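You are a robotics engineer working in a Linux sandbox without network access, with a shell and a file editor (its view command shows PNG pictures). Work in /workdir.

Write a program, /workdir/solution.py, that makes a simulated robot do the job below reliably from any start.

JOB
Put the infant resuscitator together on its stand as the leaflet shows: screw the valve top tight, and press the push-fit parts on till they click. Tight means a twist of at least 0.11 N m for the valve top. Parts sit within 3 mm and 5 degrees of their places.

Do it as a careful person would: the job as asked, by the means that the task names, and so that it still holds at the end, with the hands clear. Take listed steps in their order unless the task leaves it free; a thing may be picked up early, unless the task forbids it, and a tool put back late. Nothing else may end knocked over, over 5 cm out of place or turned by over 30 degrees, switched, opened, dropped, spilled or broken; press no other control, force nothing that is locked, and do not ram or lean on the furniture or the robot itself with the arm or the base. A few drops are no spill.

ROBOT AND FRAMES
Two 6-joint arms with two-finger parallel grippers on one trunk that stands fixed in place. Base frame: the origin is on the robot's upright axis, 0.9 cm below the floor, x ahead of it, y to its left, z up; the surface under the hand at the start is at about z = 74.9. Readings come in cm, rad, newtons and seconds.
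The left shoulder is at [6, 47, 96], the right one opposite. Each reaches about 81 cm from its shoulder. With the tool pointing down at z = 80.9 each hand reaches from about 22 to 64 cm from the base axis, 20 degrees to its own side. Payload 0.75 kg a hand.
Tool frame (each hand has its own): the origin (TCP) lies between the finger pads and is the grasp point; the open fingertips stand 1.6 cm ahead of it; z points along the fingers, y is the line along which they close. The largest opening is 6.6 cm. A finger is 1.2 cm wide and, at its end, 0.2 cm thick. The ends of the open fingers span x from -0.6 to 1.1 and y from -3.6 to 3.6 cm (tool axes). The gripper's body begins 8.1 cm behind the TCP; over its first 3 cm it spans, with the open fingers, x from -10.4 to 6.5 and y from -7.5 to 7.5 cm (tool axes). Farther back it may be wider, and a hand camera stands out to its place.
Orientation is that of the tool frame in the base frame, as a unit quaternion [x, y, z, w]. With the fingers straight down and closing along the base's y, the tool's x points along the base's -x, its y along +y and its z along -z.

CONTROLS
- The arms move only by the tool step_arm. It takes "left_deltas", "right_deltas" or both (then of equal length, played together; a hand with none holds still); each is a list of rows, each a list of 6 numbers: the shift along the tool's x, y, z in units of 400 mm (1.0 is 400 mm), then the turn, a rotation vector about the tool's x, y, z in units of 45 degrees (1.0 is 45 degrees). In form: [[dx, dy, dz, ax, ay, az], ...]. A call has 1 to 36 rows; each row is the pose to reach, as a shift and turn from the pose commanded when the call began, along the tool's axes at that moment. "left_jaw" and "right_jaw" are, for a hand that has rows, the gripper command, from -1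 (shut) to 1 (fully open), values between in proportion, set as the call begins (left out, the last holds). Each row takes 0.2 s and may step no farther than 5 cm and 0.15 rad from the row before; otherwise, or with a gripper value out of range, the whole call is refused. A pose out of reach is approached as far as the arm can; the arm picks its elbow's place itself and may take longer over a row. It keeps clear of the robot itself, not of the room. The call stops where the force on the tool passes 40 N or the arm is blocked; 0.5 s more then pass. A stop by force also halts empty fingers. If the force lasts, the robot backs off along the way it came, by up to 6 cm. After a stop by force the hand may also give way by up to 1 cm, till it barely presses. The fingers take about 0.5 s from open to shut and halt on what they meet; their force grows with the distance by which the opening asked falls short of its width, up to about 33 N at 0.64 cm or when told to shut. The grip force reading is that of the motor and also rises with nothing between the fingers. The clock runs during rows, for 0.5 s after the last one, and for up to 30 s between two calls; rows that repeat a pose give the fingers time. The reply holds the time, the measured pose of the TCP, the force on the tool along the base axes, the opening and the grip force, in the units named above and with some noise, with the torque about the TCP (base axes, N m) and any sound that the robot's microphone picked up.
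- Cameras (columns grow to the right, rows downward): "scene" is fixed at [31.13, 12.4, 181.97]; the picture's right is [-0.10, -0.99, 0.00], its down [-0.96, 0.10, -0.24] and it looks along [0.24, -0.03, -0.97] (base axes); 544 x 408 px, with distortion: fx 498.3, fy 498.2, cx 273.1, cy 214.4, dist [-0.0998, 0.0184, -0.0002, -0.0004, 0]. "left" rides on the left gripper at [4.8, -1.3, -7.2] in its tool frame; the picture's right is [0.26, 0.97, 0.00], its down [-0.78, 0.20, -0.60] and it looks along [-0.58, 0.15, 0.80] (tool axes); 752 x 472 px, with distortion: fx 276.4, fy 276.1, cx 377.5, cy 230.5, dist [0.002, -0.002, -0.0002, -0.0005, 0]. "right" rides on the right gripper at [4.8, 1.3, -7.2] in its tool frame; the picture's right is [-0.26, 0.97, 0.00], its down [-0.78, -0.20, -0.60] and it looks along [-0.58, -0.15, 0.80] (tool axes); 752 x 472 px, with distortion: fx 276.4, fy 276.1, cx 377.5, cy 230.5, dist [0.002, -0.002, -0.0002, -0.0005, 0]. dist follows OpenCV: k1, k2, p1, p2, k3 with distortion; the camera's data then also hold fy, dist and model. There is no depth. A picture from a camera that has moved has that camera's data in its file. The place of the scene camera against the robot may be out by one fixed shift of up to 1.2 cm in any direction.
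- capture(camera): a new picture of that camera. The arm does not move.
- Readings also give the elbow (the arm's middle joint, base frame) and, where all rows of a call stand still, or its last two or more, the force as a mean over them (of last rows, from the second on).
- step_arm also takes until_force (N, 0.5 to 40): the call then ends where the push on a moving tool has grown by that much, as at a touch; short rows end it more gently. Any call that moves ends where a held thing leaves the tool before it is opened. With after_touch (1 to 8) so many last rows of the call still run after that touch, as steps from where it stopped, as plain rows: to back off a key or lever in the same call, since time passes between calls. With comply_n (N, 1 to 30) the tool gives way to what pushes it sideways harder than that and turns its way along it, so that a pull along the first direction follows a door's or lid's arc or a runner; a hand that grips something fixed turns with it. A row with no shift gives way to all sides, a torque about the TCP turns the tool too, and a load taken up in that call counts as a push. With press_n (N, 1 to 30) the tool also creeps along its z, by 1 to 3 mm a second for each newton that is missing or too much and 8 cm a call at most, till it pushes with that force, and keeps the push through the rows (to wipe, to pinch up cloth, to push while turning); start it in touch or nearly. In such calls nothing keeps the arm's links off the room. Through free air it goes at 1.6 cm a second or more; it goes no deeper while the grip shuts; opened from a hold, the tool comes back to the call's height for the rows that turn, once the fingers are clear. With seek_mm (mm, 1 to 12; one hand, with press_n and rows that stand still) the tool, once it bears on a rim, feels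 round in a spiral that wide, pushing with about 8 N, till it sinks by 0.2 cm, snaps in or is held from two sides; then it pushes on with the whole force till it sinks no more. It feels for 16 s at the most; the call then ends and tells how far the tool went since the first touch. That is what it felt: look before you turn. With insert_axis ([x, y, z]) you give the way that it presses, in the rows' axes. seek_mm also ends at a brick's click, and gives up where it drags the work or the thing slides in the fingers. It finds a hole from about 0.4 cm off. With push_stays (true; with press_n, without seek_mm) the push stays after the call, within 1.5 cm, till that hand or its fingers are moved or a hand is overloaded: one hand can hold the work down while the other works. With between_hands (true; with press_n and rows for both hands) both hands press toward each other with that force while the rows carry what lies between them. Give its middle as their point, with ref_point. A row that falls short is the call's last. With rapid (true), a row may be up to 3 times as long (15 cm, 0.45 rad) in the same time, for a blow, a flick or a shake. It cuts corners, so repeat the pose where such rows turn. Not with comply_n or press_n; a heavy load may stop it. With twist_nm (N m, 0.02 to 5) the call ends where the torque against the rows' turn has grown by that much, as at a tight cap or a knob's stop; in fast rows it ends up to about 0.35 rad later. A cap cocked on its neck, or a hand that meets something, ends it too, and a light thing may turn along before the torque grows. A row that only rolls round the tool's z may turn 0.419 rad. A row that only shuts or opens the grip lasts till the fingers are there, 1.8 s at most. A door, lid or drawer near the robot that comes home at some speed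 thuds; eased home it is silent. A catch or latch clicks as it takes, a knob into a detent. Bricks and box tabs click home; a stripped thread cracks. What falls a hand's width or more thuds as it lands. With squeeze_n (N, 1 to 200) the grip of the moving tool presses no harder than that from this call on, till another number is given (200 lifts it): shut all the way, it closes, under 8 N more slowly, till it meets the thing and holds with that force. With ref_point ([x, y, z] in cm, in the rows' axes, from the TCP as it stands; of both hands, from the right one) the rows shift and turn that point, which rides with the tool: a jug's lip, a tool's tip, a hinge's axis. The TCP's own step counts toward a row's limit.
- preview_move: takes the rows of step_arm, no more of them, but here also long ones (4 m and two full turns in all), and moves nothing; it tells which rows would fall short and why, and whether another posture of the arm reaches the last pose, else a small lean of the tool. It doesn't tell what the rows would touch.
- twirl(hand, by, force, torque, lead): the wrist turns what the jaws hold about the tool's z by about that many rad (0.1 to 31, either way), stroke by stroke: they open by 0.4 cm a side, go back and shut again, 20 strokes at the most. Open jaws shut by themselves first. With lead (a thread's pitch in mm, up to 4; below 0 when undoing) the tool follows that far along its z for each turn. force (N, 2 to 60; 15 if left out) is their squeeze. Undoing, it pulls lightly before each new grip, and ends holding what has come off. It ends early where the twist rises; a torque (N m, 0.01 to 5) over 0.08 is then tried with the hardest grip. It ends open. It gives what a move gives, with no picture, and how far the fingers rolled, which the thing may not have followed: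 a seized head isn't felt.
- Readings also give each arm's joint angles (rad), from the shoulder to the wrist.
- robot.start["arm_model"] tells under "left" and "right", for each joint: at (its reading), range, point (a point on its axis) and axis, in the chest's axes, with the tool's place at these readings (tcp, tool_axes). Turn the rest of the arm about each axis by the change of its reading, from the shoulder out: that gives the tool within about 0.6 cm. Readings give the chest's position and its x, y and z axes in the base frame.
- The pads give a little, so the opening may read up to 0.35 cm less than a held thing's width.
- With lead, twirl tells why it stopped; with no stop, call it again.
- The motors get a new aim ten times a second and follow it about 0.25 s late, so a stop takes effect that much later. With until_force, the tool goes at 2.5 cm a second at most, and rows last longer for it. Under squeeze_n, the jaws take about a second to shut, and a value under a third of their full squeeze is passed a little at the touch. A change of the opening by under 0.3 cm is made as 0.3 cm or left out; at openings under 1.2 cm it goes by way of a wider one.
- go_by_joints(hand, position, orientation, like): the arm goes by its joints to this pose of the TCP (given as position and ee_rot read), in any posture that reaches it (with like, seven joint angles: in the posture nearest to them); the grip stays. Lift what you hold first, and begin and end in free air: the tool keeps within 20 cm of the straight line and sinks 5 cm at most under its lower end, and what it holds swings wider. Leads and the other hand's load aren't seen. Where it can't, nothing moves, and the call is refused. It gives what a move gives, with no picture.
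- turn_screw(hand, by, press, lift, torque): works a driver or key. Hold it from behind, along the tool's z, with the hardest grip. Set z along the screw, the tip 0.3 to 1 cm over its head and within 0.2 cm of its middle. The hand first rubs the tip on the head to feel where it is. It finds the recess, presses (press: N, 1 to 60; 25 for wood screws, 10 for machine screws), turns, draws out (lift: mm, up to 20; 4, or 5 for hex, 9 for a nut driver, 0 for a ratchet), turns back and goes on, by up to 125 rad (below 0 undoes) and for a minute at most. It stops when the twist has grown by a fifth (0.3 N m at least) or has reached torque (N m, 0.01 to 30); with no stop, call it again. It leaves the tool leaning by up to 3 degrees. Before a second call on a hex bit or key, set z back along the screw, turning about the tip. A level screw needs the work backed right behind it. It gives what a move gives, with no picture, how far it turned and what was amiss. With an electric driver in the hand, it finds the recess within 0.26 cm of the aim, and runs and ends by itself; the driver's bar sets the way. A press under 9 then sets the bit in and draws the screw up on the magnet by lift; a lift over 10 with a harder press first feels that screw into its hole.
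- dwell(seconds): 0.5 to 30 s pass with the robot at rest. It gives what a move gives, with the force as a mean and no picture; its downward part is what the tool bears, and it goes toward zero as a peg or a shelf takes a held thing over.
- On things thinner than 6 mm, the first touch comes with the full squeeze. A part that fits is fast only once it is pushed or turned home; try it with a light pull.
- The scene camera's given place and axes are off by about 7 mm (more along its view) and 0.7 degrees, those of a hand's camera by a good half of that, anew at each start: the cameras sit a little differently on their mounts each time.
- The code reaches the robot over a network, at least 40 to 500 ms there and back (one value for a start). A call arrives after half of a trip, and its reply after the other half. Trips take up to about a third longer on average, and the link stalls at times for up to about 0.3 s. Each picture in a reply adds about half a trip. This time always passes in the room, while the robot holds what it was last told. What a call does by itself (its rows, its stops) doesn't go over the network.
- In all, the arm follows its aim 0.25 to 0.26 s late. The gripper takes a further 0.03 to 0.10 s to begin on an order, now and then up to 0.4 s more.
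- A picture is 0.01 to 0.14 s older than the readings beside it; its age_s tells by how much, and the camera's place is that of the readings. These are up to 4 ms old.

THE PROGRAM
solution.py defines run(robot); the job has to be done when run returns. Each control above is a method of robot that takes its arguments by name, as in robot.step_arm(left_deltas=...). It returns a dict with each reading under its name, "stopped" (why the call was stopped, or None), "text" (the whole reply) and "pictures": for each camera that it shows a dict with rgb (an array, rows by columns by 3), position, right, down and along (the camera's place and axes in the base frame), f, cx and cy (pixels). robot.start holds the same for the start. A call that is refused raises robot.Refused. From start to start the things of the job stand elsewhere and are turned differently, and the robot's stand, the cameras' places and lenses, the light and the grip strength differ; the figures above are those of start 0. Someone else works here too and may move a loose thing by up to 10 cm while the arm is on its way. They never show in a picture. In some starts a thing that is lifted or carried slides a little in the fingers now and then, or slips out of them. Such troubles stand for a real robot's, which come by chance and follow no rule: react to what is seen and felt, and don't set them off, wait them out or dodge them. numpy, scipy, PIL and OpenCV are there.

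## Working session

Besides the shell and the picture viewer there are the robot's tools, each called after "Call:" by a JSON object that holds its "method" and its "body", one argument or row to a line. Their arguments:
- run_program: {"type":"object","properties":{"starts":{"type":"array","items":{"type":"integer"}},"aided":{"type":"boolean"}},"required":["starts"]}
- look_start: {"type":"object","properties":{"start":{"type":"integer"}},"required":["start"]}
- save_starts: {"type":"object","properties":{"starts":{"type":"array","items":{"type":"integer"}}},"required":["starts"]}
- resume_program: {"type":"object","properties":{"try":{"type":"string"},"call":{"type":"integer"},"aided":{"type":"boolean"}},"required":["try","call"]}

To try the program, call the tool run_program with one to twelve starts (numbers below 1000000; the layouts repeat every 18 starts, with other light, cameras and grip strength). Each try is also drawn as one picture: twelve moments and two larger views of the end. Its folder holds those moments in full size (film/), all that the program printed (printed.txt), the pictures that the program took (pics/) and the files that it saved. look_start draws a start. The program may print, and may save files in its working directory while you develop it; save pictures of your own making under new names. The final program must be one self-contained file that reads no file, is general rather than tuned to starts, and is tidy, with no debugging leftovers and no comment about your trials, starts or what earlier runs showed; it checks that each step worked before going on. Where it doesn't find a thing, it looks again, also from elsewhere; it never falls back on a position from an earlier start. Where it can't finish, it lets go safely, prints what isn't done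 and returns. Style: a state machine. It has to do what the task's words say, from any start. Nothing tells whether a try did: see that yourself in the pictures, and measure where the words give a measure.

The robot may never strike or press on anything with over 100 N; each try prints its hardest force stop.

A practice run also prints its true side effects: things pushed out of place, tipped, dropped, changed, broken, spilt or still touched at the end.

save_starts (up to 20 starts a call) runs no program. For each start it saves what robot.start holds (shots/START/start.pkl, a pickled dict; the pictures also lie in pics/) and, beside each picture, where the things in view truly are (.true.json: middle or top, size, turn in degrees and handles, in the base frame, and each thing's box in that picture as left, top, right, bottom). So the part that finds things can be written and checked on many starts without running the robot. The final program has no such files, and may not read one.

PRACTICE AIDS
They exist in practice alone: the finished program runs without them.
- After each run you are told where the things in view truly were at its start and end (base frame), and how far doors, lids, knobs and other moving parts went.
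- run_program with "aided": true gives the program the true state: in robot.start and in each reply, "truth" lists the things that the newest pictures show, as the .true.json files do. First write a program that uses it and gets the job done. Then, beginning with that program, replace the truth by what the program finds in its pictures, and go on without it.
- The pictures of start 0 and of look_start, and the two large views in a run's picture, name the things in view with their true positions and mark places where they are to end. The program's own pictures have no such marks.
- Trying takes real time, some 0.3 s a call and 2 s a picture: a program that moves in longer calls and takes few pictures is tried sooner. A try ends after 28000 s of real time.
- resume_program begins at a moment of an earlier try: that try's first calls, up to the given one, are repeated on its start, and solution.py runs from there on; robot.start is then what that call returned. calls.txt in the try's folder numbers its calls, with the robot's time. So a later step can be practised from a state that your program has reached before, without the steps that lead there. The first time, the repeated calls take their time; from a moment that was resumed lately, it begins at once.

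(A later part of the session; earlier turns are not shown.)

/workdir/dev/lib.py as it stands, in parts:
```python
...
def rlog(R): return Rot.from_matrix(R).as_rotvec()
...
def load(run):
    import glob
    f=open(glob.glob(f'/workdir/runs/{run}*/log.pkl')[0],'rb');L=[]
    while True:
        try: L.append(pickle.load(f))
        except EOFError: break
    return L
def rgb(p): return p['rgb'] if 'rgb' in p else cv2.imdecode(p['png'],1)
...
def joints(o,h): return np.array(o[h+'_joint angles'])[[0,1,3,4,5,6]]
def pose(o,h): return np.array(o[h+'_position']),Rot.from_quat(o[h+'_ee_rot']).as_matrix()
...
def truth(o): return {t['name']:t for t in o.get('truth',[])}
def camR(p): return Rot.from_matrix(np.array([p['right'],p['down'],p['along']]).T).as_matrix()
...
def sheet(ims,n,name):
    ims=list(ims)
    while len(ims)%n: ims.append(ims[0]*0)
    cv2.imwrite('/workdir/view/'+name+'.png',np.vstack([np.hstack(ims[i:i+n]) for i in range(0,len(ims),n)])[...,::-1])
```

View /workdir/view/a.png

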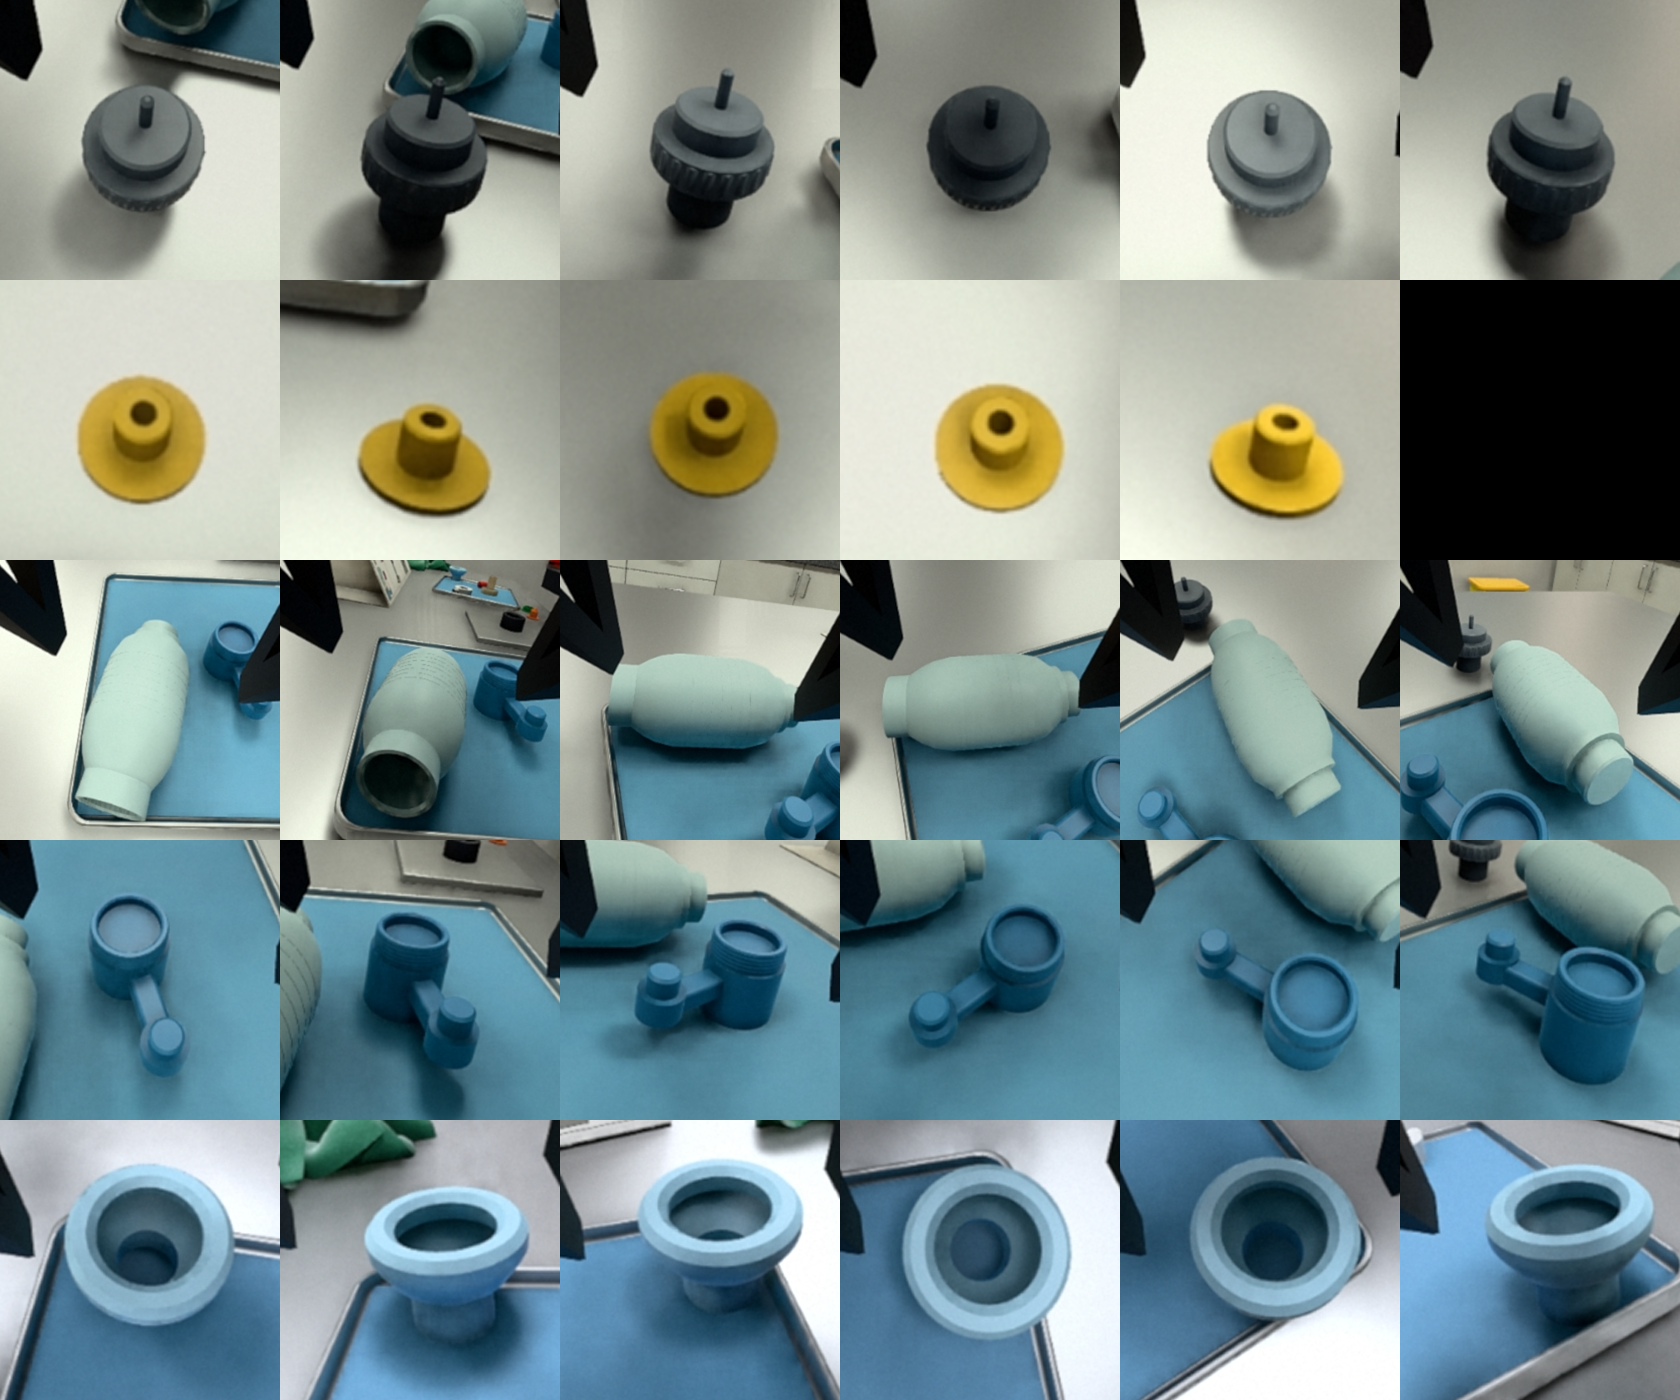

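View /workdir/view/b.png

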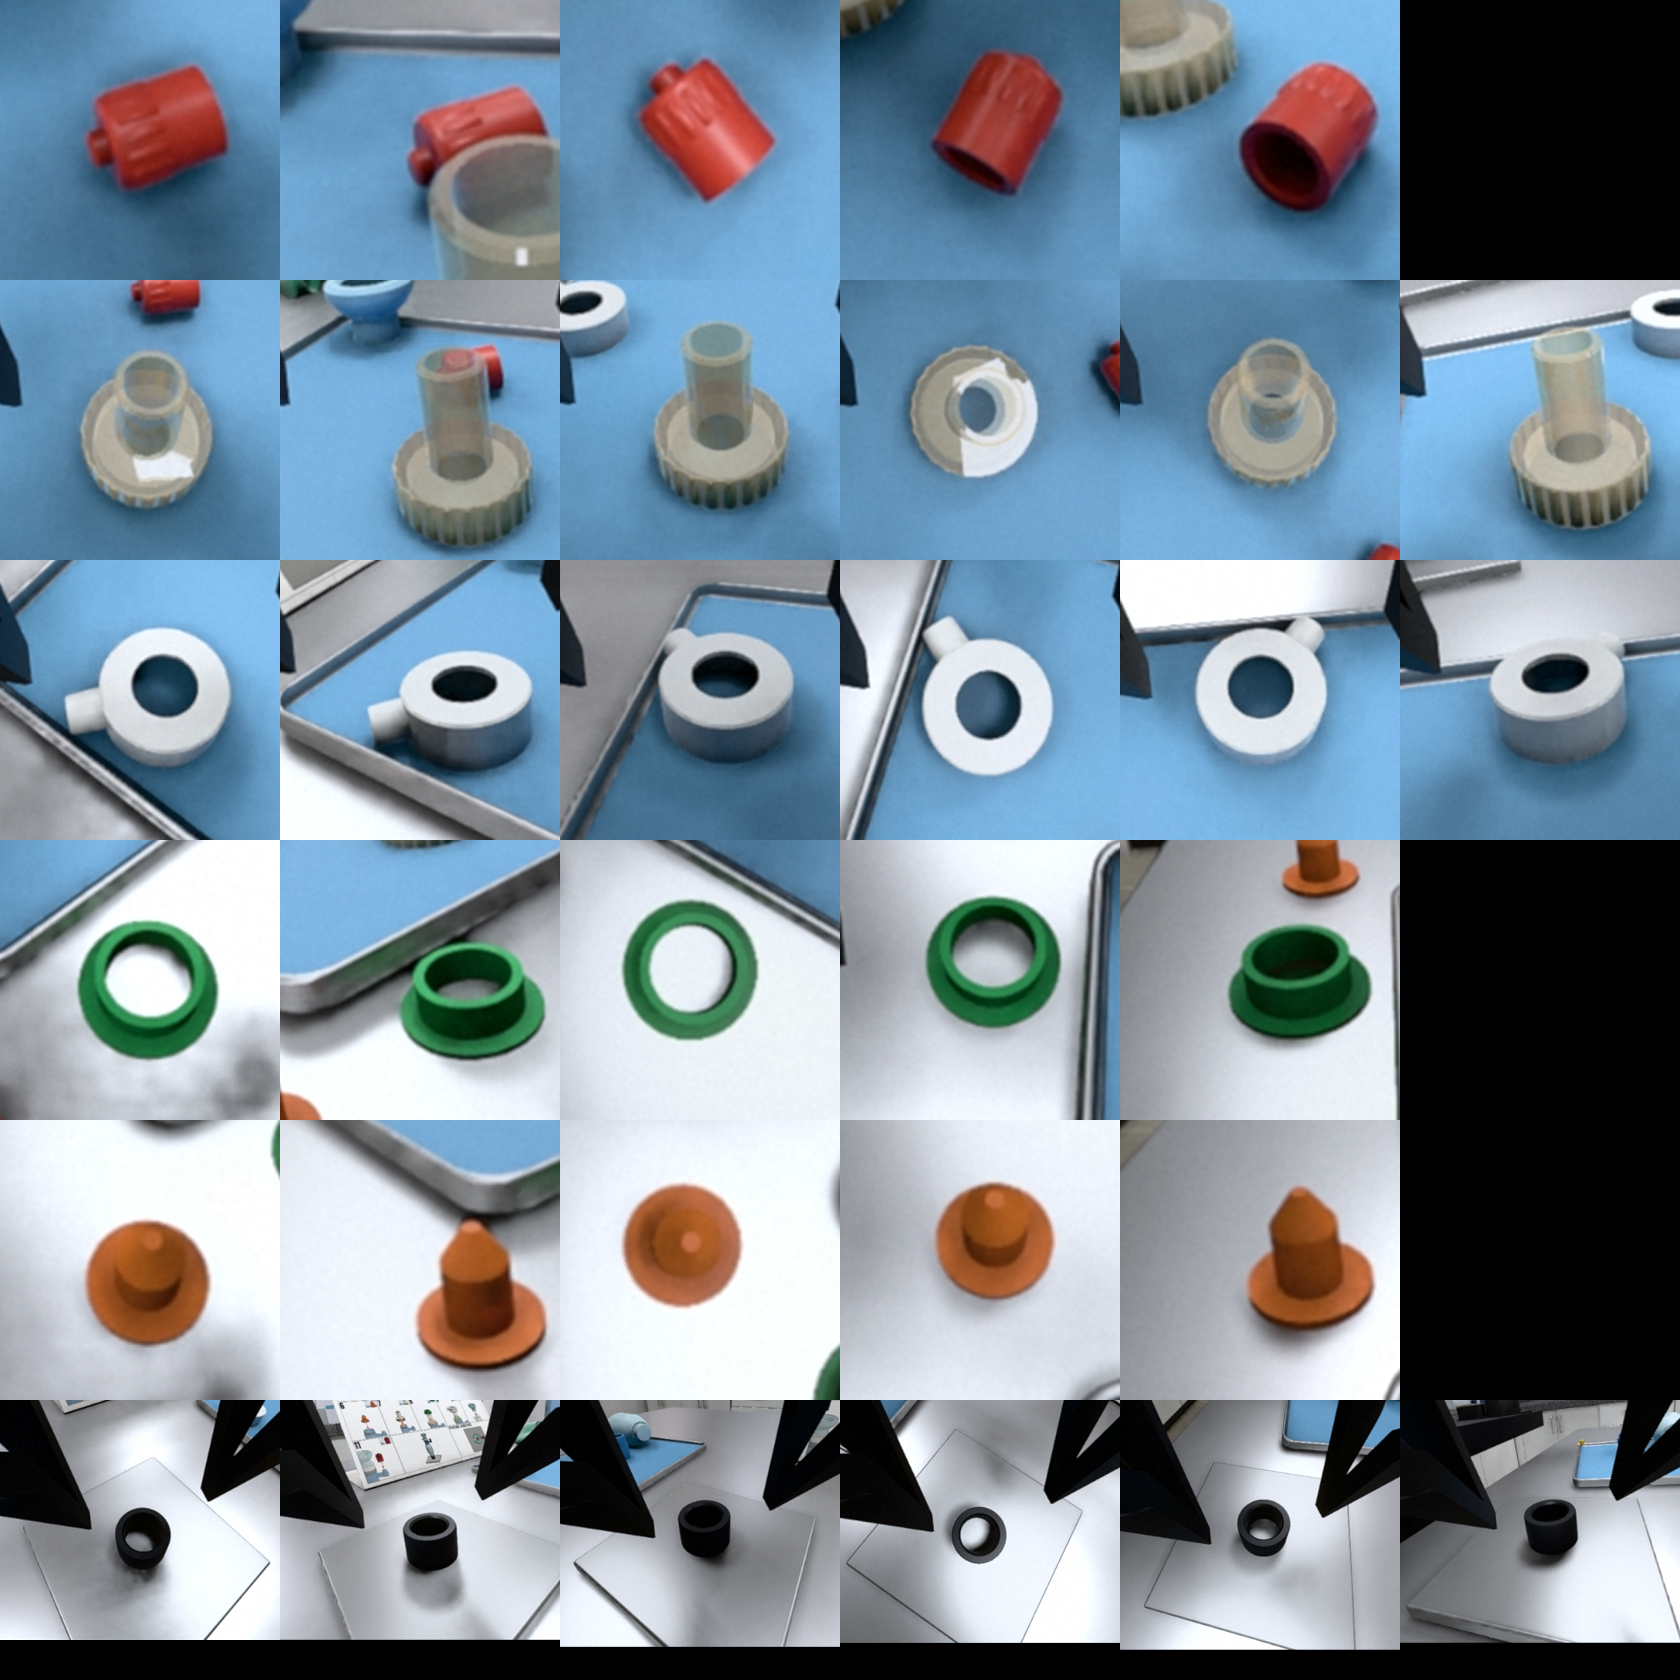

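```bash
cd /workdir/dev
cat > vis.py <<'E'
import numpy as np, cv2
from scipy.spatial import cKDTree
from scipy.spatial.transform import Rotation
def turn(v): return cv2.Rodrigues(np.asarray(v,float))[0]
def unit(v):
    v=np.asarray(v,float);return v/np.maximum(np.linalg.norm(v,axis=-1,keepdims=True),1e-12)
def frame(R=np.eye(3),p=(0,0,0)):
    T=np.eye(4);T[:3,:3]=R;T[:3,3]=p;return T
def inv(T): return frame(T[:3,:3].T,-T[:3,:3].T@T[:3,3])
def put(T,X): return np.asarray(X,float)@T[:3,:3].T+T[:3,3]

class Lathe:
    """A solid of revolution; the profile (r, z) runs counter-clockwise round the material."""
    def __init__(s,profile,place=np.eye(4)):
        s.v=np.array(profile,float);s.place=place;s.back=inv(place)
        s.a=s.v;s.b=np.roll(s.v,-1,0);d=unit(s.b-s.a)
        s.n=np.c_[d[:,1],-d[:,0]]
    def edges(s,eye,step):
        e=put(s.back,eye);rho=max(np.hypot(e[0],e[1]),1e-6);phi=np.arctan2(e[1],e[0]);P=[];T=[];K=[]
        for i,(r,z) in enumerate(s.v):
            n0,n1=s.n[i-1],s.n[i]
            if r>0.05:
                m=int(np.clip(2*np.pi*r/step,8,160));t=phi+(np.arange(m)+.5)*2*np.pi/m
                out=rho*np.cos(t-phi)-r
                f0=n0[0]*out+n0[1]*(e[2]-z)>0;f1=n1[0]*out+n1[1]*(e[2]-z)>0
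                rim=(f0!=f1)&(n0[0]*n1[1]-n0[1]*n1[0]>0)
                keep=rim|(f0&f1&(n0@n1<0.85));t=t[keep]
                P.append(np.c_[r*np.cos(t),r*np.sin(t),np.full(len(t),z)]);T.append(np.c_[-np.sin(t),np.cos(t),0*t]);K.append(rim[keep])
            if abs(n1[0])>1e-3 and r+s.b[i,0]>0.05:
                c=(r-n1[1]*(e[2]-z)/n1[0])/rho
                if abs(c)<1:
                    d=s.b[i]-s.a[i];m=int(round(np.hypot(*d)/step));u=s.a[i]+np.outer((np.arange(m)+.5)/max(m,1),d)
                    for t in (phi+np.arccos(c),phi-np.arccos(c)):
                        P.append(np.c_[u[:,0]*np.cos(t),u[:,0]*np.sin(t),u[:,1]]);T.append(np.tile(unit([d[0]*np.cos(t),d[0]*np.sin(t),d[1]]),(m,1)));K.append(np.ones(m,bool))
        return put(s.place,np.vstack(P)),np.vstack(T)@s.place[:3,:3].T,np.concatenate(K)
    def hides(s,points,eye):
        p=put(s.back,points);d=unit(put(s.back,eye)-p)
        A=(d[:,0]**2+d[:,1]**2)[:,None];B=(p[:,0]*d[:,0]+p[:,1]*d[:,1])[:,None];C=(p[:,0]**2+p[:,1]**2)[:,None]
        pz,dz=p[:,2:],d[:,2:];hit=np.zeros(len(p),bool);flat=np.abs(s.n[:,0])<1e-3
        with np.errstate(all='ignore'):
            a,b=s.a[flat],s.b[flat];t=(a[:,1]-pz)/dz;r=np.sqrt(A*t*t+2*B*t+C)
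            hit|=((t>0.03)&((r-a[:,0])*(r-b[:,0])<0)).any(1)
            a,b=s.a[~flat],s.b[~flat];k=(b[:,0]-a[:,0])/(b[:,1]-a[:,1]);r0=a[:,0]+k*(pz-a[:,1]);r1=k*dz
            qa,qb,qc=A-r1*r1,B-r0*r1,C-r0*r0;root=np.sqrt(qb*qb-qa*qc)
            for t in ((-qb+root)/qa,(-qb-root)/qa):
                z=pz+t*dz;hit|=((t>0.03)&((z-a[:,1])*(z-b[:,1])<0)).any(1)
        return hit

class Block:
    def __init__(s,low,high): s.low,s.high=np.array(low,float),np.array(high,float)
    def edges(s,eye,step):
        P=[np.zeros((0,3))];T=[np.zeros((0,3))];K=[np.zeros(0,bool)];ends=np.array([s.low,s.high]);front=np.array([eye<s.low,eye>s.high])
        for i in range(3):
            j,k=(i+1)%3,(i+2)%3;m=int(np.clip((s.high[i]-s.low[i])/step,1,60))
            for a in (0,1):
                for b in (0,1):
                    if front[a,j] or front[b,k]:
                        p=np.zeros((m,3));p[:,i]=s.low[i]+(np.arange(m)+.5)/m*(s.high[i]-s.low[i]);p[:,j]=ends[a,j];p[:,k]=ends[b,k]
                        P.append(p);T.append(np.tile(np.eye(3)[i],(m,1)));K.append(np.full(m,front[a,j]!=front[b,k]))
        return np.vstack(P),np.vstack(T),np.concatenate(K)
    def hides(s,points,eye):
        d=unit(eye-points)+1e-12;a,b=(s.low-points)/d,(s.high-points)/d
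        return np.maximum(a,b).min(1)>np.maximum(np.minimum(a,b).max(1),0)+0.03

def outline(solids,eye,step):
    P,T,K=(np.concatenate(x) for x in zip(*[s.edges(eye,step) for s in solids]))
    for s in solids:
        keep=~s.hides(P,eye);P,T,K=P[keep],T[keep],K[keep]
    return P,T,K

class Pic:
    def __init__(s,d,rgb):
        s.d=d;s.rgb=rgb;s.img=rgb.astype(np.float32);s.f=d['f']
        s.free=np.ones(rgb.shape[:2],bool);s.free[:4]=s.free[-4:]=False;s.free[:,:4]=s.free[:,-4:]=False
    def px(s,Y):
        d=s.d;z=np.maximum(Y[...,2],0.5);x=Y[...,0]/z;y=Y[...,1]/z;k1,k2,p1,p2,k3=d['dist'];r2=np.minimum(x*x+y*y,3);g=1+k1*r2+k2*r2*r2
        return np.stack([d['f']*(x*g+2*p1*x*y+p2*(r2+2*x*x))+d['cx'],d['fy']*(y*g+p1*(r2+2*y*y)+2*p2*x*y)+d['cy']],-1)
    def open(s,u):
        h,w=s.free.shape;return s.free[np.clip(np.rint(u[:,1]),0,h-1).astype(int),np.clip(np.rint(u[:,0]),0,w-1).astype(int)]
    def sample(s,u): return cv2.remap(s.img,u.astype(np.float32),None,cv2.INTER_CUBIC,borderMode=cv2.BORDER_REPLICATE)
    def peaks(s,u,n,reach):
        o=np.arange(-reach-1,reach+1.01,0.5);t=np.c_[-n[:,1],n[:,0]]
        line=sum(s.sample(u[:,None]+o[None,:,None]*n[:,None]+k*t[:,None]) for k in (-1.2,0,1.2))/3
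        g=np.linalg.norm(line[:,2:]-line[:,:-2],axis=2)/np.sqrt(line[:,1:-1].mean(2).clip(0)+30)*12;o=o[2:-2]
        l,m,r=g[:,:-2],g[:,1:-1],g[:,2:]
        top=(m>l)&(m>=r)
        return o+0.25*(r-l)/np.maximum(2*m-l-r,1e-6)*top,np.where(top,m,0)

def points(pic,solids,T,dens=2.0):
    eye=inv(T)[:3,3];P,D,K=outline(solids,eye,dens*np.linalg.norm(eye)/pic.f)
    Y=put(T,P);u=pic.px(Y);keep=pic.open(u)&(Y[:,2]>1)
    P,D,K,Y,u=P[keep],D[keep],K[keep],Y[keep],u[keep]
    t=unit(pic.px(Y+0.01*D@T[:3,:3].T)-u);n=np.c_[t[:,1],-t[:,0]]
    w=np.where(K,1,0.5)
    if len(u)>1:
        i,j=cKDTree(u).query_pairs(2.6,output_type='ndarray').T
        close=(np.abs(((u[i]-u[j])*n[i]).sum(1))>0.45)&(np.abs((n[i]*n[j]).sum(1))>0.9)
        crowd=np.zeros(len(u),bool);crowd[i[close]]=crowd[j[close]]=True
        w=w*np.where(crowd,np.where(K,0.4,0.05),1)
    return P,u,n,w
def match(off,st,cur,sig):
    q=st**2/(st**2+10**2)*(0.4+0.6*st/np.maximum(st.max(1,keepdims=True),1e-6))*np.exp(-0.5*((off-cur[:,None])/sig)**2)
    k=q.argmax(1);i=np.arange(len(k));return off[i,k]-cur,q[i,k]
def nudge(T,x): return T@frame(turn(x[3:]),x[:3])
def jac(pic,T,P,u,n):
    return np.stack([((pic.px(put(nudge(T,np.eye(6)[i]*1e-4),P))-u)*n).sum(1)*1e4 for i in range(6)],1)
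def slide(pic,solids,T,reach):
    P,u,n,w=points(pic,solids,T,3.)
    im=cv2.GaussianBlur(pic.img,(0,0),0.8);nm=12/np.sqrt(im.mean(2,keepdims=True)+30)
    gx=cv2.Sobel(im,-1,1,0)/8*nm;gy=cv2.Sobel(im,-1,0,1)/8*nm;mag=(gx*gx+gy*gy).sum(2)
    b=np.rint(np.arctan2(n[:,1],n[:,0])/np.pi*12).astype(int)%12;S=np.zeros((2*reach+1,)*2)
    for k in range(12):
        a=((gx*np.cos(k*np.pi/12)+gy*np.sin(k*np.pi/12))**2).sum(2);m=np.pad((a/(mag+1e-6))**5*np.sqrt(mag)/(np.sqrt(mag)+6),reach)
        for (x,y),ww in zip(np.rint(u[b==k]).astype(int),w[b==k]): S+=ww*m[y:y+2*reach+1,x:x+2*reach+1]
    y,x=np.unravel_index(S.argmax(),S.shape);c=put(T,P).mean(0);c2=c+np.array([x-reach,y-reach,0])*c[2]/pic.f
    return frame(turn(np.cross(unit(c),unit(c2))))@T,S.max()/w.sum()
def fit(pic,solids,T,prior=(1,1,1,.1,.1,.1),sigs=(2.5,1.5,1,0.7,0.6)):
    T0=T;W0=np.diag(1/np.array(prior,float)**2)
    for sig in sigs:
        P,u,n,w=points(pic,solids,T);off,st=pic.peaks(u,n,np.ceil(2*sig+1));J=jac(pic,T,P,u,n);x=np.zeros(6)
        D=inv(T0)@T;x0=np.r_[D[:3,3],Rotation.from_matrix(D[:3,:3]).as_rotvec()]
        for it in range(5):
            r,q=match(off,st,J@x,sig);ww=w*q/sig**2
            H=J.T@(J*ww[:,None]);x+=np.linalg.solve(H+W0,J.T@(ww*r)-W0@(x0+x))
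        T=nudge(T,x)
    return T,H,(w*q).sum()/w.sum(),np.sqrt((ww*r*r).sum()/ww.sum())
def draw(pic,solids,T,size=280,h=None):
    P,u,n,w=points(pic,solids,T,2.5);c=(u.max(0)+u.min(0))/2;h=h or (u.max(0)-u.min(0)).max()*.56
    s=size/(2*h);M=np.array([[s,0,size/2-c[0]*s],[0,s,size/2-c[1]*s]]);im=cv2.warpAffine(pic.rgb,M,(size,size),flags=cv2.INTER_CUBIC)
    im=(255*(im/255.)**0.75).astype(np.uint8)
    for p,ww in zip(u@M[:,:2].T+M[:,2],w): cv2.circle(im,tuple(np.rint(p*8).astype(int)),5,(255,0,255) if ww>.3 else (255,255,0),-1,cv2.LINE_AA,3)
    return im[::-1,::-1]
E
cat > shapes0.py <<'E'
from vis import *
SIDE=turn([0,np.pi/2,0])
M={
'intake housing':(dict(r1=1.25,z1=2.6,z2=3.8,r2=1.5,z3=4.8,r3=.2),lambda r1,z1,z2,r2,z3,r3:[Lathe([(0,0),(r1,0),(r1,z1),(2.17,z1),(2.17,z2),(r2,z2),(r2,z3),(r3,z3),(r3,5.95),(0,5.95)])]),
'intake disc':(dict(z1=.15,r1=.6,r2=.27,h=1.2),lambda z1,r1,r2,h:[Lathe([(r2,0),(1.4,0),(1.4,z1),(r1,z1),(r1,h),(r2,h)])]),
'resuscitator bag':(dict(r0=1.6,r1=2.0,z1=1.5,a=2.55,b=2.95,c=3.1,d=2.9,e=2.4,r2=1.8,z2=11.,z3=11.8,r3=1.35),lambda r0,r1,z1,a,b,c,d,e,r2,z2,z3,r3:[Lathe([(0,3),(r0,3),(r0,0),(r1,0),(r1,z1),(a,2.3),(b,3.4),(c,4.8),(c,7.8),(d,9.2),(e,10.3),(r2,z2),(r2,z3),(r3,z3),(r3,13),(0,13)])]),
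'valve body':(dict(z1=3.,r1=1.85,r2=1.5,z2=3.4,x=5.,rb=1.,b0=1.2,b1=2.6,rs=.65,b2=3.4,w=.6,a0=1.3,a1=2.4,h=4.),lambda z1,r1,r2,z2,x,rb,b0,b1,rs,b2,w,a0,a1,h:[Lathe([(0,0),(2,0),(2,z1),(r1,z1),(r1,h),(r2,h),(r2,z2),(0,z2)]),Lathe([(0,b0),(rb,b0),(rb,b1),(rs,b1),(rs,b2),(0,b2)],frame(p=(x,0,0))),Block((1.8,-w,a0),(x,w,a1))]),
'face mask':(dict(r0=1.1,r1=1.4,z1=1.6,a=2.4,z2=3.3,z3=3.7,r3=2.5,r4=2.1,r5=1.8,z5=3.7),lambda r0,r1,z1,a,z2,z3,r3,r4,r5,z5:[Lathe([(r0,0),(r1,0),(r1,z1),(a,2.5),(2.8,z2),(2.8,z3),(r3,4),(r4,4),(r5,z5),(r5,3.2),(r0,1.9)])]),
'pressure limiter':(dict(r0=.72,r1=1.,z1=2.4,r2=.4),lambda r0,r1,z1,r2:[Lathe([(0,1.2),(r0,1.2),(r0,0),(r1,0),(1.03,z1),(r2,z1),(r2,2.8),(0,2.8)])]),
'valve top':(dict(z1=1.4,r1=1.,r2=.8,h=5.),lambda z1,r1,r2,h:[Lathe([(r2,0),(2.22,0),(2.22,z1),(r1,z1),(r1,h),(r2,h)])]),
'exhaust diverter':(dict(r0=1.15,h=1.7,rs=.6,zs=.85,x=3.35),lambda r0,h,rs,zs,x:[Lathe([(r0,1.4),(2,1.4),(2,0),(2.25,0),(2.25,h),(r0,h)]),Lathe([(0,2.1),(rs,2.1),(rs,x),(0,x)],frame(SIDE,(0,0,zs)))]),
'membrane ring':(dict(r0=1.2,z1=.12,r1=1.4,h=1.1),lambda r0,z1,r1,h:[Lathe([(r0,0),(1.9,0),(1.9,z1),(r1,z1),(r1,h),(r0,h)])]),
'lip valve':(dict(z1=.15,r1=.68,z2=1.6,r2=.2,h=2.5),lambda z1,r1,z2,r2,h:[Lathe([(0,0),(1.4,0),(1.4,z1),(r1,z1),(r1,z2),(r2,h),(0,h)])]),
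'resuscitator stand':(dict(z1=1.,r0=1.4,r1=2.),lambda z1,r0,r1:[Lathe([(r0,z1),(r1,z1),(r1,3.6),(r0,3.6)]),Block((-7.2,-7.2,0),(7.2,7.2,z1))]),
}
def truepose(t,flip=1):
    R=turn([0,0,np.radians(t['yaw'])]);c=np.array([{'valve body':2,'exhaust diverter':.55}.get(t['name'],0),0,t['size'][2]/2])
    if t['tilt']>45:R=R@turn([0,flip*np.pi/2,0])
    elif flip<0:R=R@turn([0,0,np.pi])
    return frame(R,np.array(t['centre'])-R@c)
E
cat > fitshape.py <<'E'
from lib import *
from shapes0 import *
import sys
L=load('005');T=truth(L[0][3]);V={};dark={'left':[],'right':[]}
for n,name,kw,o in L:
    if name=='note' and 'part' in kw: part=kw['part']
    if name=='capture' and part in T:
        h,p=list(o['pictures'].items())[0];V.setdefault(part,[]).append((h,p));dark[h].append(rgb(p).max(2))
mask={h:cv2.dilate((np.percentile(d,85,axis=0)<75).astype(np.uint8),np.ones((9,9)))>0 for h,d in dark.items()}
pickle.dump(mask,open('mask1.pkl','wb'))
ims=[];out={}
for part,(par,mk) in M.items():
    par=dict(par);views=[]
    for h,p in V[part]:
        pic=Pic(p,rgb(p));pic.free&=~mask[h];C=frame(camR(p),p['position']);best=None
        for flip in ((1,-1) if part in('resuscitator bag','pressure limiter','valve body','exhaust diverter') else (1,)):
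            X=inv(C)@truepose(T[part],flip);X,sc=slide(pic,mk(**par),X,35);X,H,q,rms=fit(pic,mk(**par),X,sigs=(4,3,2.5,1.5))
            if best is None or q>best[0]:best=(q,X,flip)
        views.append([pic,best[1],best[2]])
    keys=list(par)
    for sig in (3,2.5,2,1.5,1.2,1,.8,.7,.7,.7):
        A=np.eye(len(keys))*30;b=np.zeros(len(keys));sol=mk(**par);qs=[]
        for v in views:
            pic=v[0];v[1],H,q,rms=fit(pic,sol,v[1],sigs=(sig,));X=v[1];qs.append((round(q,2),round(rms,2)))
            P,u,n,w=points(pic,sol,X);off,st=pic.peaks(u,n,np.ceil(2*sig+1));r,q=match(off,st,np.zeros(len(u)),sig);J=jac(pic,X,P,u,n);G=[];w=w*q
            for k in keys:
                P2,u2,n2,_=points(pic,mk(**{**par,k:par[k]+.002}),X);d,j=cKDTree(P2).query(P);g=((u2[j]-u)*(n+n2[j]*np.sign((n*n2[j]).sum(1))[:,None])/2).sum(1)/.002
                w[np.abs(g)>45]=0;G.append(g)
            G=np.array(G).T;JW=J.T*w;G=G-J@np.linalg.solve(JW@J+np.eye(6)*1e-2,JW@G)
            A+=(G.T*w)@G;b+=(G.T*w)@r
        x=np.linalg.solve(A,b)
        for k,d in zip(keys,x):par[k]+=np.clip(d,-.15,.15)
    sd=np.sqrt(np.diag(np.linalg.inv(A)))*.6
    print(part,' '.join(f'{k}={par[k]:.3f}({s:.2f})' for k,s in zip(keys,sd)),[v[2] for v in views],np.array(qs).T.tolist())
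    out[part]=(par,[v[1] for v in views])
    ims+=[draw(v[0],mk(**par),v[1],300) for v in (views[0],views[-1])]
pickle.dump(out,open('shapefit.pkl','wb'))
sheet(ims,6,'a')
E
time python3 fitshape.py
```

```text
intake housing r1=1.265(0.01) z1=2.322(0.01) z2=3.471(0.01) r2=1.569(0.00) z3=4.410(0.01) r3=0.210(0.00) [1, 1, 1, 1, 1, 1] [[0.78, 0.71, 0.77, 0.75, 0.74, 0.79], [0.31, 0.33, 0.34, 0.3, 0.34, 0.31]]
intake disc z1=0.158(0.01) r1=0.603(0.00) r2=0.239(0.01) h=1.146(0.01) [1, 1, 1, 1, 1] [[0.82, 0.9, 0.78, 0.86, 0.87], [0.27, 0.24, 0.28, 0.26, 0.27]]
resuscitator bag r0=1.638(0.01) r1=2.002(0.01) z1=1.582(0.01) a=2.650(0.01) b=2.806(0.01) c=3.076(0.01) d=3.058(0.01) e=2.463(0.02) r2=1.863(0.01) z2=10.888(0.02) z3=11.988(0.02) r3=1.521(0.01) [-1, 1, -1, 1, -1, -1] [[0.22, 0.28, 0.17, 0.16, 0.19, 0.24], [0.49, 0.5, 0.48, 0.52, 0.44, 0.51]]
valve body z1=2.909(0.01) r1=1.759(0.00) r2=1.535(0.00) z2=3.436(0.01) x=5.127(0.01) rb=1.017(0.00) b0=1.508(0.02) b1=2.603(0.02) rs=0.704(0.00) b2=3.411(0.02) w=0.546(0.01) a0=1.440(0.02) a1=2.343(0.01) h=3.876(0.01) [1, 1, 1, 1, 1, 1] [[0.56, 0.69, 0.69, 0.64, 0.61, 0.65], [0.48, 0.36, 0.37, 0.37, 0.43, 0.37]]
face mask r0=1.241(0.00) r1=1.511(0.01) z1=1.481(0.01) a=2.434(0.01) z2=3.229(0.01) z3=3.680(0.00) r3=2.550(0.00) r4=2.080(0.00) r5=1.771(0.00) z5=3.684(0.01) [1, 1, 1, 1, 1, 1] [[0.74, 0.75, 0.75, 0.8, 0.75, 0.77], [0.25, 0.26, 0.25, 0.31, 0.28, 0.27]]
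pressure limiter r0=0.785(0.01) r1=1.024(0.01) z1=2.339(0.01) r2=0.372(0.01) [1, 1, 1, 1, 1] [[0.75, 0.56, 0.73, 0.77, 0.72], [0.38, 0.43, 0.42, 0.36, 0.36]]
valve top z1=1.313(0.01) r1=1.041(0.00) r2=0.784(0.00) h=4.944(0.02) [1, 1, 1, 1, 1, 1] [[0.69, 0.63, 0.62, 0.65, 0.67, 0.67], [0.36, 0.42, 0.43, 0.35, 0.35, 0.37]]
exhaust diverter r0=1.119(0.00) h=1.601(0.01) rs=0.685(0.00) zs=0.714(0.02) x=3.393(0.01) [-1, -1, -1, -1, -1, -1] [[0.84, 0.71, 0.73, 0.9, 0.8, 0.56], [0.28, 0.35, 0.34, 0.22, 0.26, 0.41]]
membrane ring r0=1.168(0.00) z1=0.103(0.01) r1=1.434(0.00) h=1.057(0.01) [1, 1, 1, 1, 1] [[0.85, 0.8, 0.86, 0.87, 0.81], [0.29, 0.39, 0.26, 0.29, 0.35]]
lip valve z1=0.185(0.01) r1=0.749(0.00) z2=1.614(0.02) r2=0.198(0.01) h=2.450(0.02) [1, 1, 1, 1, 1] [[0.84, 0.9, 0.84, 0.86, 0.9], [0.2, 0.25, 0.16, 0.2, 0.22]]
resuscitator stand z1=1.158(0.00) r0=1.473(0.00) r1=1.967(0.00) [1, 1, 1, 1, 1, 1] [[0.74, 0.68, 0.64, 0.8, 0.78, 0.68], [0.27, 0.39, 0.43, 0.27, 0.33, 0.31]]
real	0m27.846s
user	0m27.116s
sys	0m0.693s
```

View /workdir/view/a.png

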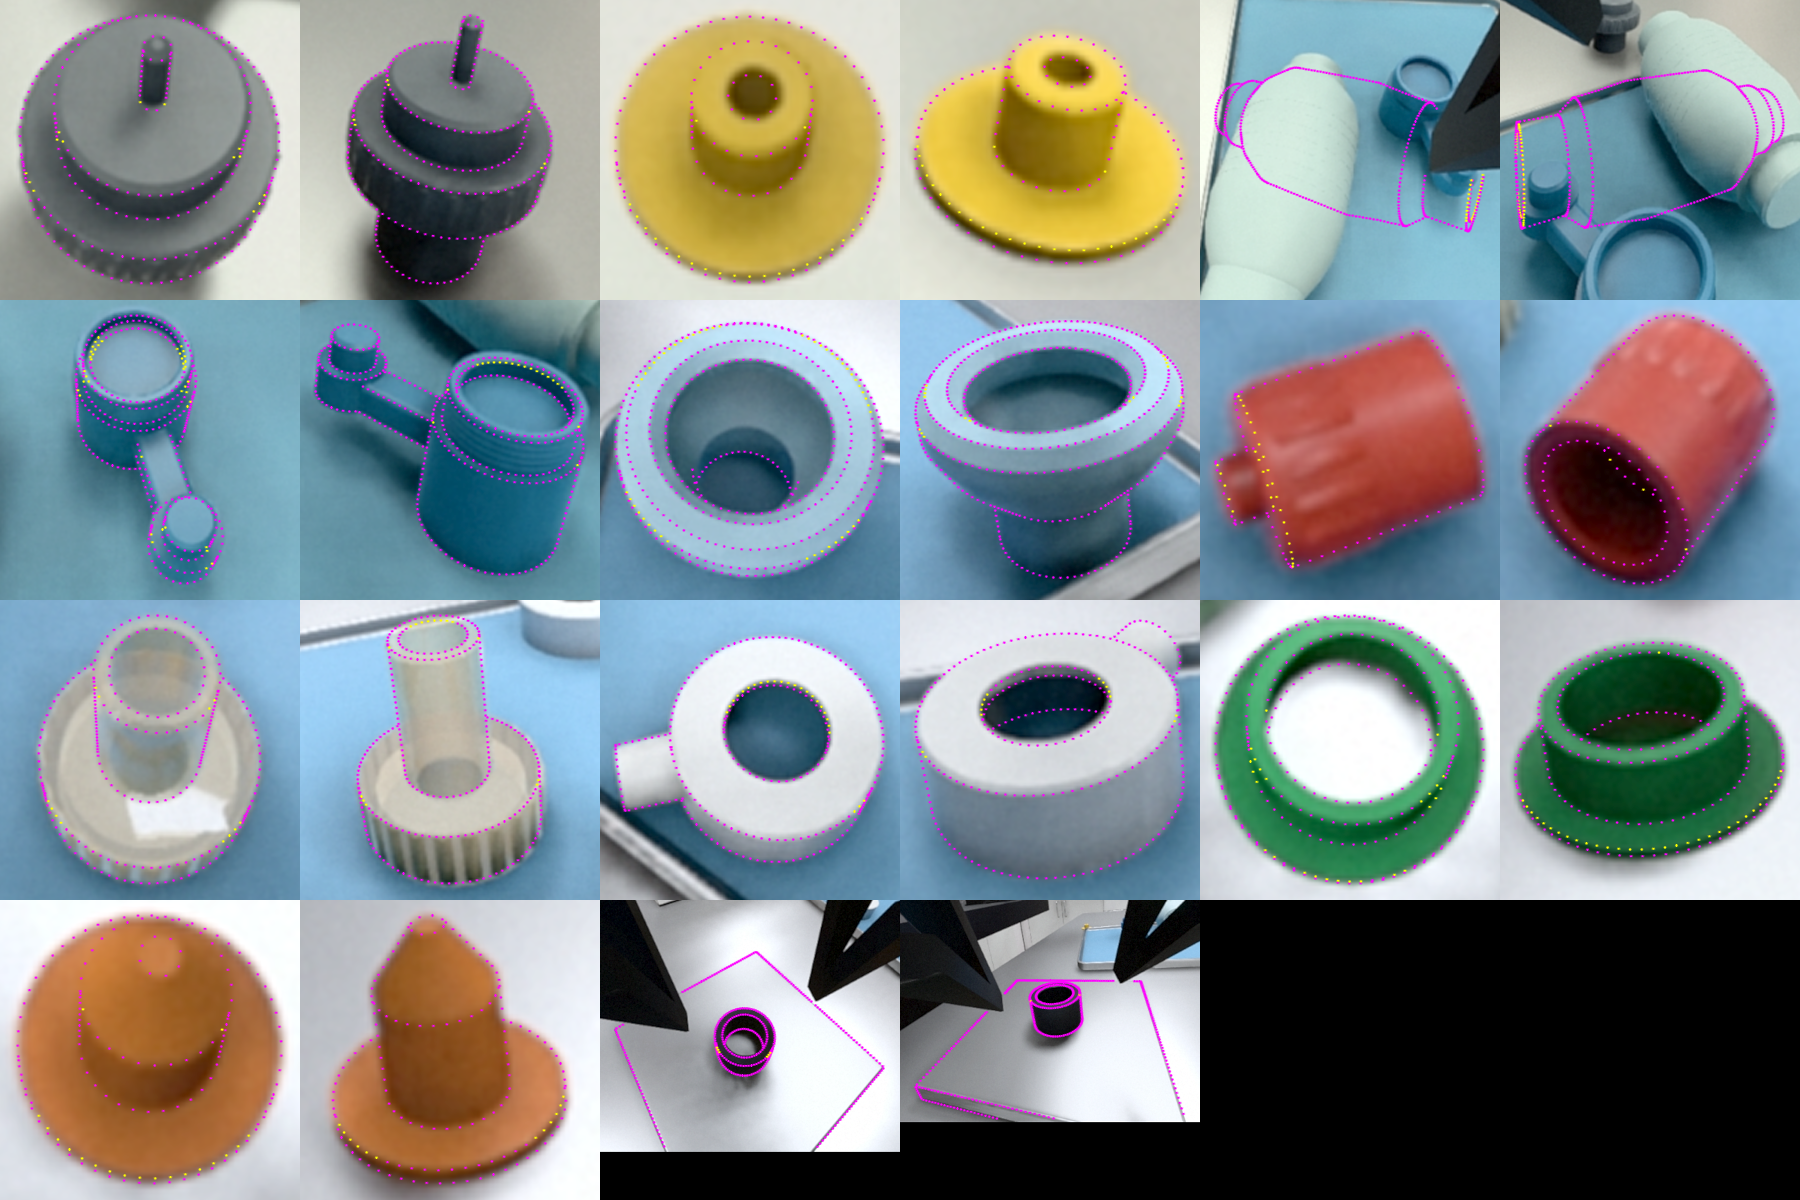

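```bash
cd /workdir/dev; python3 - <<'E'
s=open('shapes0.py').read()
import re
a=s.index("'resuscitator bag'");b=s.index("'valve body'")
s=s[:a]+"""'resuscitator bag':(dict(r0=1.65,r1=2.0,z1=1.5,a=2.5,b=2.85,b2=3.03,c2=3.03,d=2.85,e=2.4,r2=1.85,z2=11.,z3=11.8,r3=1.5,h=13.),lambda r0,r1,z1,a,b,b2,c2,d,e,r2,z2,z3,r3,h:[Lathe([(0,5),(r0,5),(r0,0),(r1,0),(r1,z1),(a,2.3),(b,3.3),(b2,4.4),(3.08,5.5),(3.08,7),(c2,8.1),(d,9.2),(e,10.2),(r2,z2),(r2,z3),(r3,z3),(r3,h),(0,h)])]),
"""+s[b:]
s=s.replace("    if t['tilt']>45:","    if 'bag' in t['name']:R=R@turn([0,0,np.pi/2])\n    if t['tilt']>45:")
open('shapes0.py','w').write(s)
E
python3 fitshape.py | grep bag
cat > kinfit.py <<'E'
from lib import *
from shapes0 import *
from scipy.optimize import least_squares
F=pickle.load(open('shapefit.pkl','rb'));mask=pickle.load(open('mask1.pkl','rb'))
S={k:M[k][1](**F[k][0]) for k in F}
obs=[]
for run in ('004','005'):
    L=load(run);T=truth(L[0][3]);part='resuscitator stand';last=L[0][3];prev=last;cnt={}
    for n,name,kw,o in L:
        if name=='note' and 'part' in kw: part=kw['part']
        if name=='step_arm':prev=last;last=o
        if name=='capture' and part in T:
            h,p=list(o['pictures'].items())[0]
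            if run=='004' and n>44:break
            pic=Pic(p,rgb(p));pic.free&=~mask[h];C=frame(camR(p),p['position'])
            if run=='004':
                X,sc=slide(pic,S[part],inv(C)@truepose(T[part]),35);X,H,q,rms=fit(pic,S[part],X,sigs=(4,3,2.5,1.5))
            else: cnt[part]=cnt.get(part,-1)+1;X=F[part][1][cnt[part]]
            X,H,q,rms=fit(pic,S[part],X)
            pm,Rm=pose(last,h);A=frame(Rm,pm);W=truepose(T[part])
            obs.append(dict(h=h,part=part,X=X,H=H,C=C,A=A,q=joints(last,h),dq=joints(last,h)-joints(prev,h),W=W,run=run,n=n))
            if 'stand' in part:
                At=W@inv(X)@inv(C)@A
                print(n,joints(last,h),'q %.2f'%q,'tcp err',At[:3,3]-pm,'rot base',np.degrees(rlog(At[:3,:3]@Rm.T)),'rot tool',np.degrees(rlog(Rm.T@At[:3,:3])),(inv(A)@C)[:3,3])
pickle.dump((obs,L[0][3]['arm_model']),open('obs1.pkl','wb'))
E
python3 kinfit.py
```

```text
resuscitator bag r0=1.787(0.01) r1=2.001(0.00) z1=1.385(0.02) a=2.556(0.01) b=2.921(0.01) b2=3.090(0.01) c2=3.077(0.01) d=3.022(0.01) e=2.782(0.01) r2=1.956(0.01) z2=11.342(0.02) z3=11.721(0.02) r3=1.568(0.01) h=12.821(0.02) [1, 1, 1, 1, 1, 1] [[0.73, 0.72, 0.69, 0.76, 0.62, 0.73], [0.31, 0.33, 0.29, 0.26, 0.37, 0.27]]
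3 [ 0.83  0.43  1.25 -0.01  1.46  0.83] q 0.81 tcp err [0.31 0.1  0.82] rot base [-1.81  0.89  3.69] rot tool [ 1.8   0.87 -3.7 ] [ 4.81  1.34 -7.37]
5 [ 0.78  0.55  1.38 -0.01  1.22  0.78] q 0.78 tcp err [-0.1   0.19  0.78] rot base [-1.57  0.57  4.27] rot tool [ 1.54  0.56 -4.28] [ 4.81  1.35 -7.35]
7 [ 0.78  0.55  1.41 -0.01  1.2   0.01] q 0.80 tcp err [-0.29 -0.09  0.68] rot base [-2.62  0.57  4.28] rot tool [ 1.52  2.22 -4.27] [ 4.81  1.33 -7.35]
9 [ 0.78  0.54  1.43 -0.01  1.2  -0.79] q 0.82 tcp err [-0.2  -0.62  0.69] rot base [-2.64  0.03  4.25] rot tool [ 0.07  2.69 -4.22] [ 4.79  1.33 -7.37]
11 [ 0.77  0.54  1.44 -0.01  1.19 -1.58] q 0.76 tcp err [ 0.42 -1.03  0.8 ] rot base [-1.6   0.69  4.11] rot tool [-1.59  0.74 -4.1 ] [ 4.8   1.36 -7.4 ]
13 [ 0.76  0.54  1.44 -0.01  1.19 -2.37] q 0.75 tcp err [ 0.92 -0.83  0.74] rot base [-1.68  0.7   4.02] rot tool [-1.72 -0.61 -4.02] [ 4.83  1.35 -7.36]
15 [ 0.71  0.5   1.18 -0.01  1.49 -2.43] q 0.80 tcp err [ 1.15 -0.36  0.96] rot base [-3.41  0.64  3.84] rot tool [-3.46 -0.56 -3.82] [ 4.79  1.31 -7.4 ]
17 [ 0.76  0.37  1.38 -0.01  1.42 -0.82] q 0.86 tcp err [-0.18 -0.76  0.62] rot base [-2.37 -0.13  3.84] rot tool [ 0.19  2.41 -3.82] [ 4.78  1.36 -7.38]
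19 [ 0.81  0.37  1.36 -0.01  1.43  0.02] q 0.82 tcp err [-0.18 -0.11  0.6 ] rot base [-2.69  0.22  3.76] rot tool [ 1.81  2.04 -3.75] [ 4.81  1.37 -7.37]
21 [ 0.82  0.29  1.24 -0.01  1.64  0.04] q 0.76 tcp err [-0.11  0.03  0.59] rot base [-2.89  0.23  3.45] rot tool [ 1.97  2.17 -3.42] [ 4.82  1.32 -7.37]
23 [ 0.82  0.51  1.11 -0.01  1.52  1.6 ] q 0.80 tcp err [0.44 0.41 0.77] rot base [-1.86  0.12  3.6 ] rot tool [ 1.38 -1.24 -3.6 ] [ 4.76  1.37 -7.35]
25 [ 0.77  0.55  1.36 -0.01  1.23  1.56] q 0.78 tcp err [0.32 0.51 0.69] rot base [-2.02  0.13  4.25] rot tool [ 1.49 -1.33 -4.26] [ 4.81  1.33 -7.34]
27 [ 0.76  0.55  1.38 -0.01  1.21  2.33] q 0.76 tcp err [0.8  0.26 0.62] rot base [-2.04 -0.05  4.16] rot tool [-0.06 -2.02 -4.17] [ 4.8   1.33 -7.37]
29 [ 1.1   0.65  1.19 -0.42  1.47  1.96] q 0.77 tcp err [0.29 0.72 0.91] rot base [-2.31  0.08  3.18] rot tool [ 0.16 -1.58 -3.59] [ 4.79  1.35 -7.38]
31 [ 1.1   0.27  1.84 -0.51  0.91  1.38] q 0.71 tcp err [-0.27  0.23  0.81] rot base [-2.25 -0.46  3.86] rot tool [ 0.42 -0.55 -4.44] [ 4.78  1.36 -7.37]
33 [ 0.81  0.04  2.15 -0.04  0.53  0.04] q 0.66 tcp err [-0.74 -0.1   0.54] rot base [-3.68 -0.24  4.1 ] rot tool [ 0.81  2.39 -4.91] [ 4.8   1.3  -7.37]
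35 [ 0.47  0.19  1.93  0.5   0.89 -1.4 ] q 0.78 tcp err [-0.48 -0.82  0.49] rot base [-2.37  0.09  5.01] rot tool [-2.19  2.33 -4.53] [ 4.81  1.31 -7.38]
37 [ 0.43  0.58  1.29  0.41  1.44 -2.01] q 0.67 tcp err [ 0.42 -1.    0.45] rot base [-1.84  0.25  4.61] rot tool [-3.28  1.13 -3.56] [ 4.82  1.33 -7.37]
39 [ 1.07  0.53  1.35 -0.43  1.41 -1.19] q 0.83 tcp err [ 0.23 -0.57  1.09] rot base [-3.12 -0.27  3.26] rot tool [-0.44  2.38 -3.82] [ 4.8   1.33 -7.39]
41 [ 0.96  1.05  0.39 -0.29  2.06 -0.7 ] q 0.78 tcp err [-0.47 -0.34  1.09] rot base [-2.48  0.91  2.49] rot tool [ 0.26  2.47 -2.64] [ 4.81  1.33 -7.39]
43 [ 0.95  1.11  0.27 -0.28  2.12 -0.67] q 0.78 tcp err [-0.65 -0.5   1.11] rot base [-2.02  0.77  2.33] rot tool [ 0.4   2.03 -2.41] [ 4.8   1.32 -7.37]
177 [ 0.77  0.6   1.48 -0.    1.06  1.23] q 0.72 tcp err [0.04 0.41 0.75] rot base [-1.27  0.27  4.42] rot tool [ 1.23 -0.3  -4.43] [ 4.77  1.34 -7.38]
180 [ 1.1   0.62  1.64 -0.75  1.    2.  ] q 0.64 tcp err [0.01 0.96 0.72] rot base [-2.83 -0.45  3.58] rot tool [-0.15 -1.6  -4.3 ] [ 4.81  1.31 -7.38]
183 [ 0.77  0.37  2.02 -0.03  0.32  0.03] q 0.60 tcp err [-0.91 -0.15  0.31] rot base [-2.46 -0.13  4.88] rot tool [-0.32  1.58 -5.23] [ 4.81  1.34 -7.36]
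186 [ 0.77  0.96  0.84 -0.01  1.69  0.  ] q 0.78 tcp err [-0.29  0.04  0.91] rot base [-1.91  0.71  3.74] rot tool [ 2.12  1.82 -3.22] [ 4.79  1.31 -7.38]
189 [ 0.76  0.63  1.47 -0.01  1.07 -1.23] q 0.75 tcp err [-0.05 -0.74  0.76] rot base [-2.84  0.03  4.25] rot tool [-1.13  2.66 -4.21] [ 4.78  1.34 -7.37]
192 [ 0.44  0.62  1.64  0.74  1.   -2.  ] q 0.66 tcp err [-0.36 -0.94  0.06] rot base [-0.47 -0.25  5.12] rot tool [-2.88  0.45 -4.25] [ 4.8   1.33 -7.37]
```

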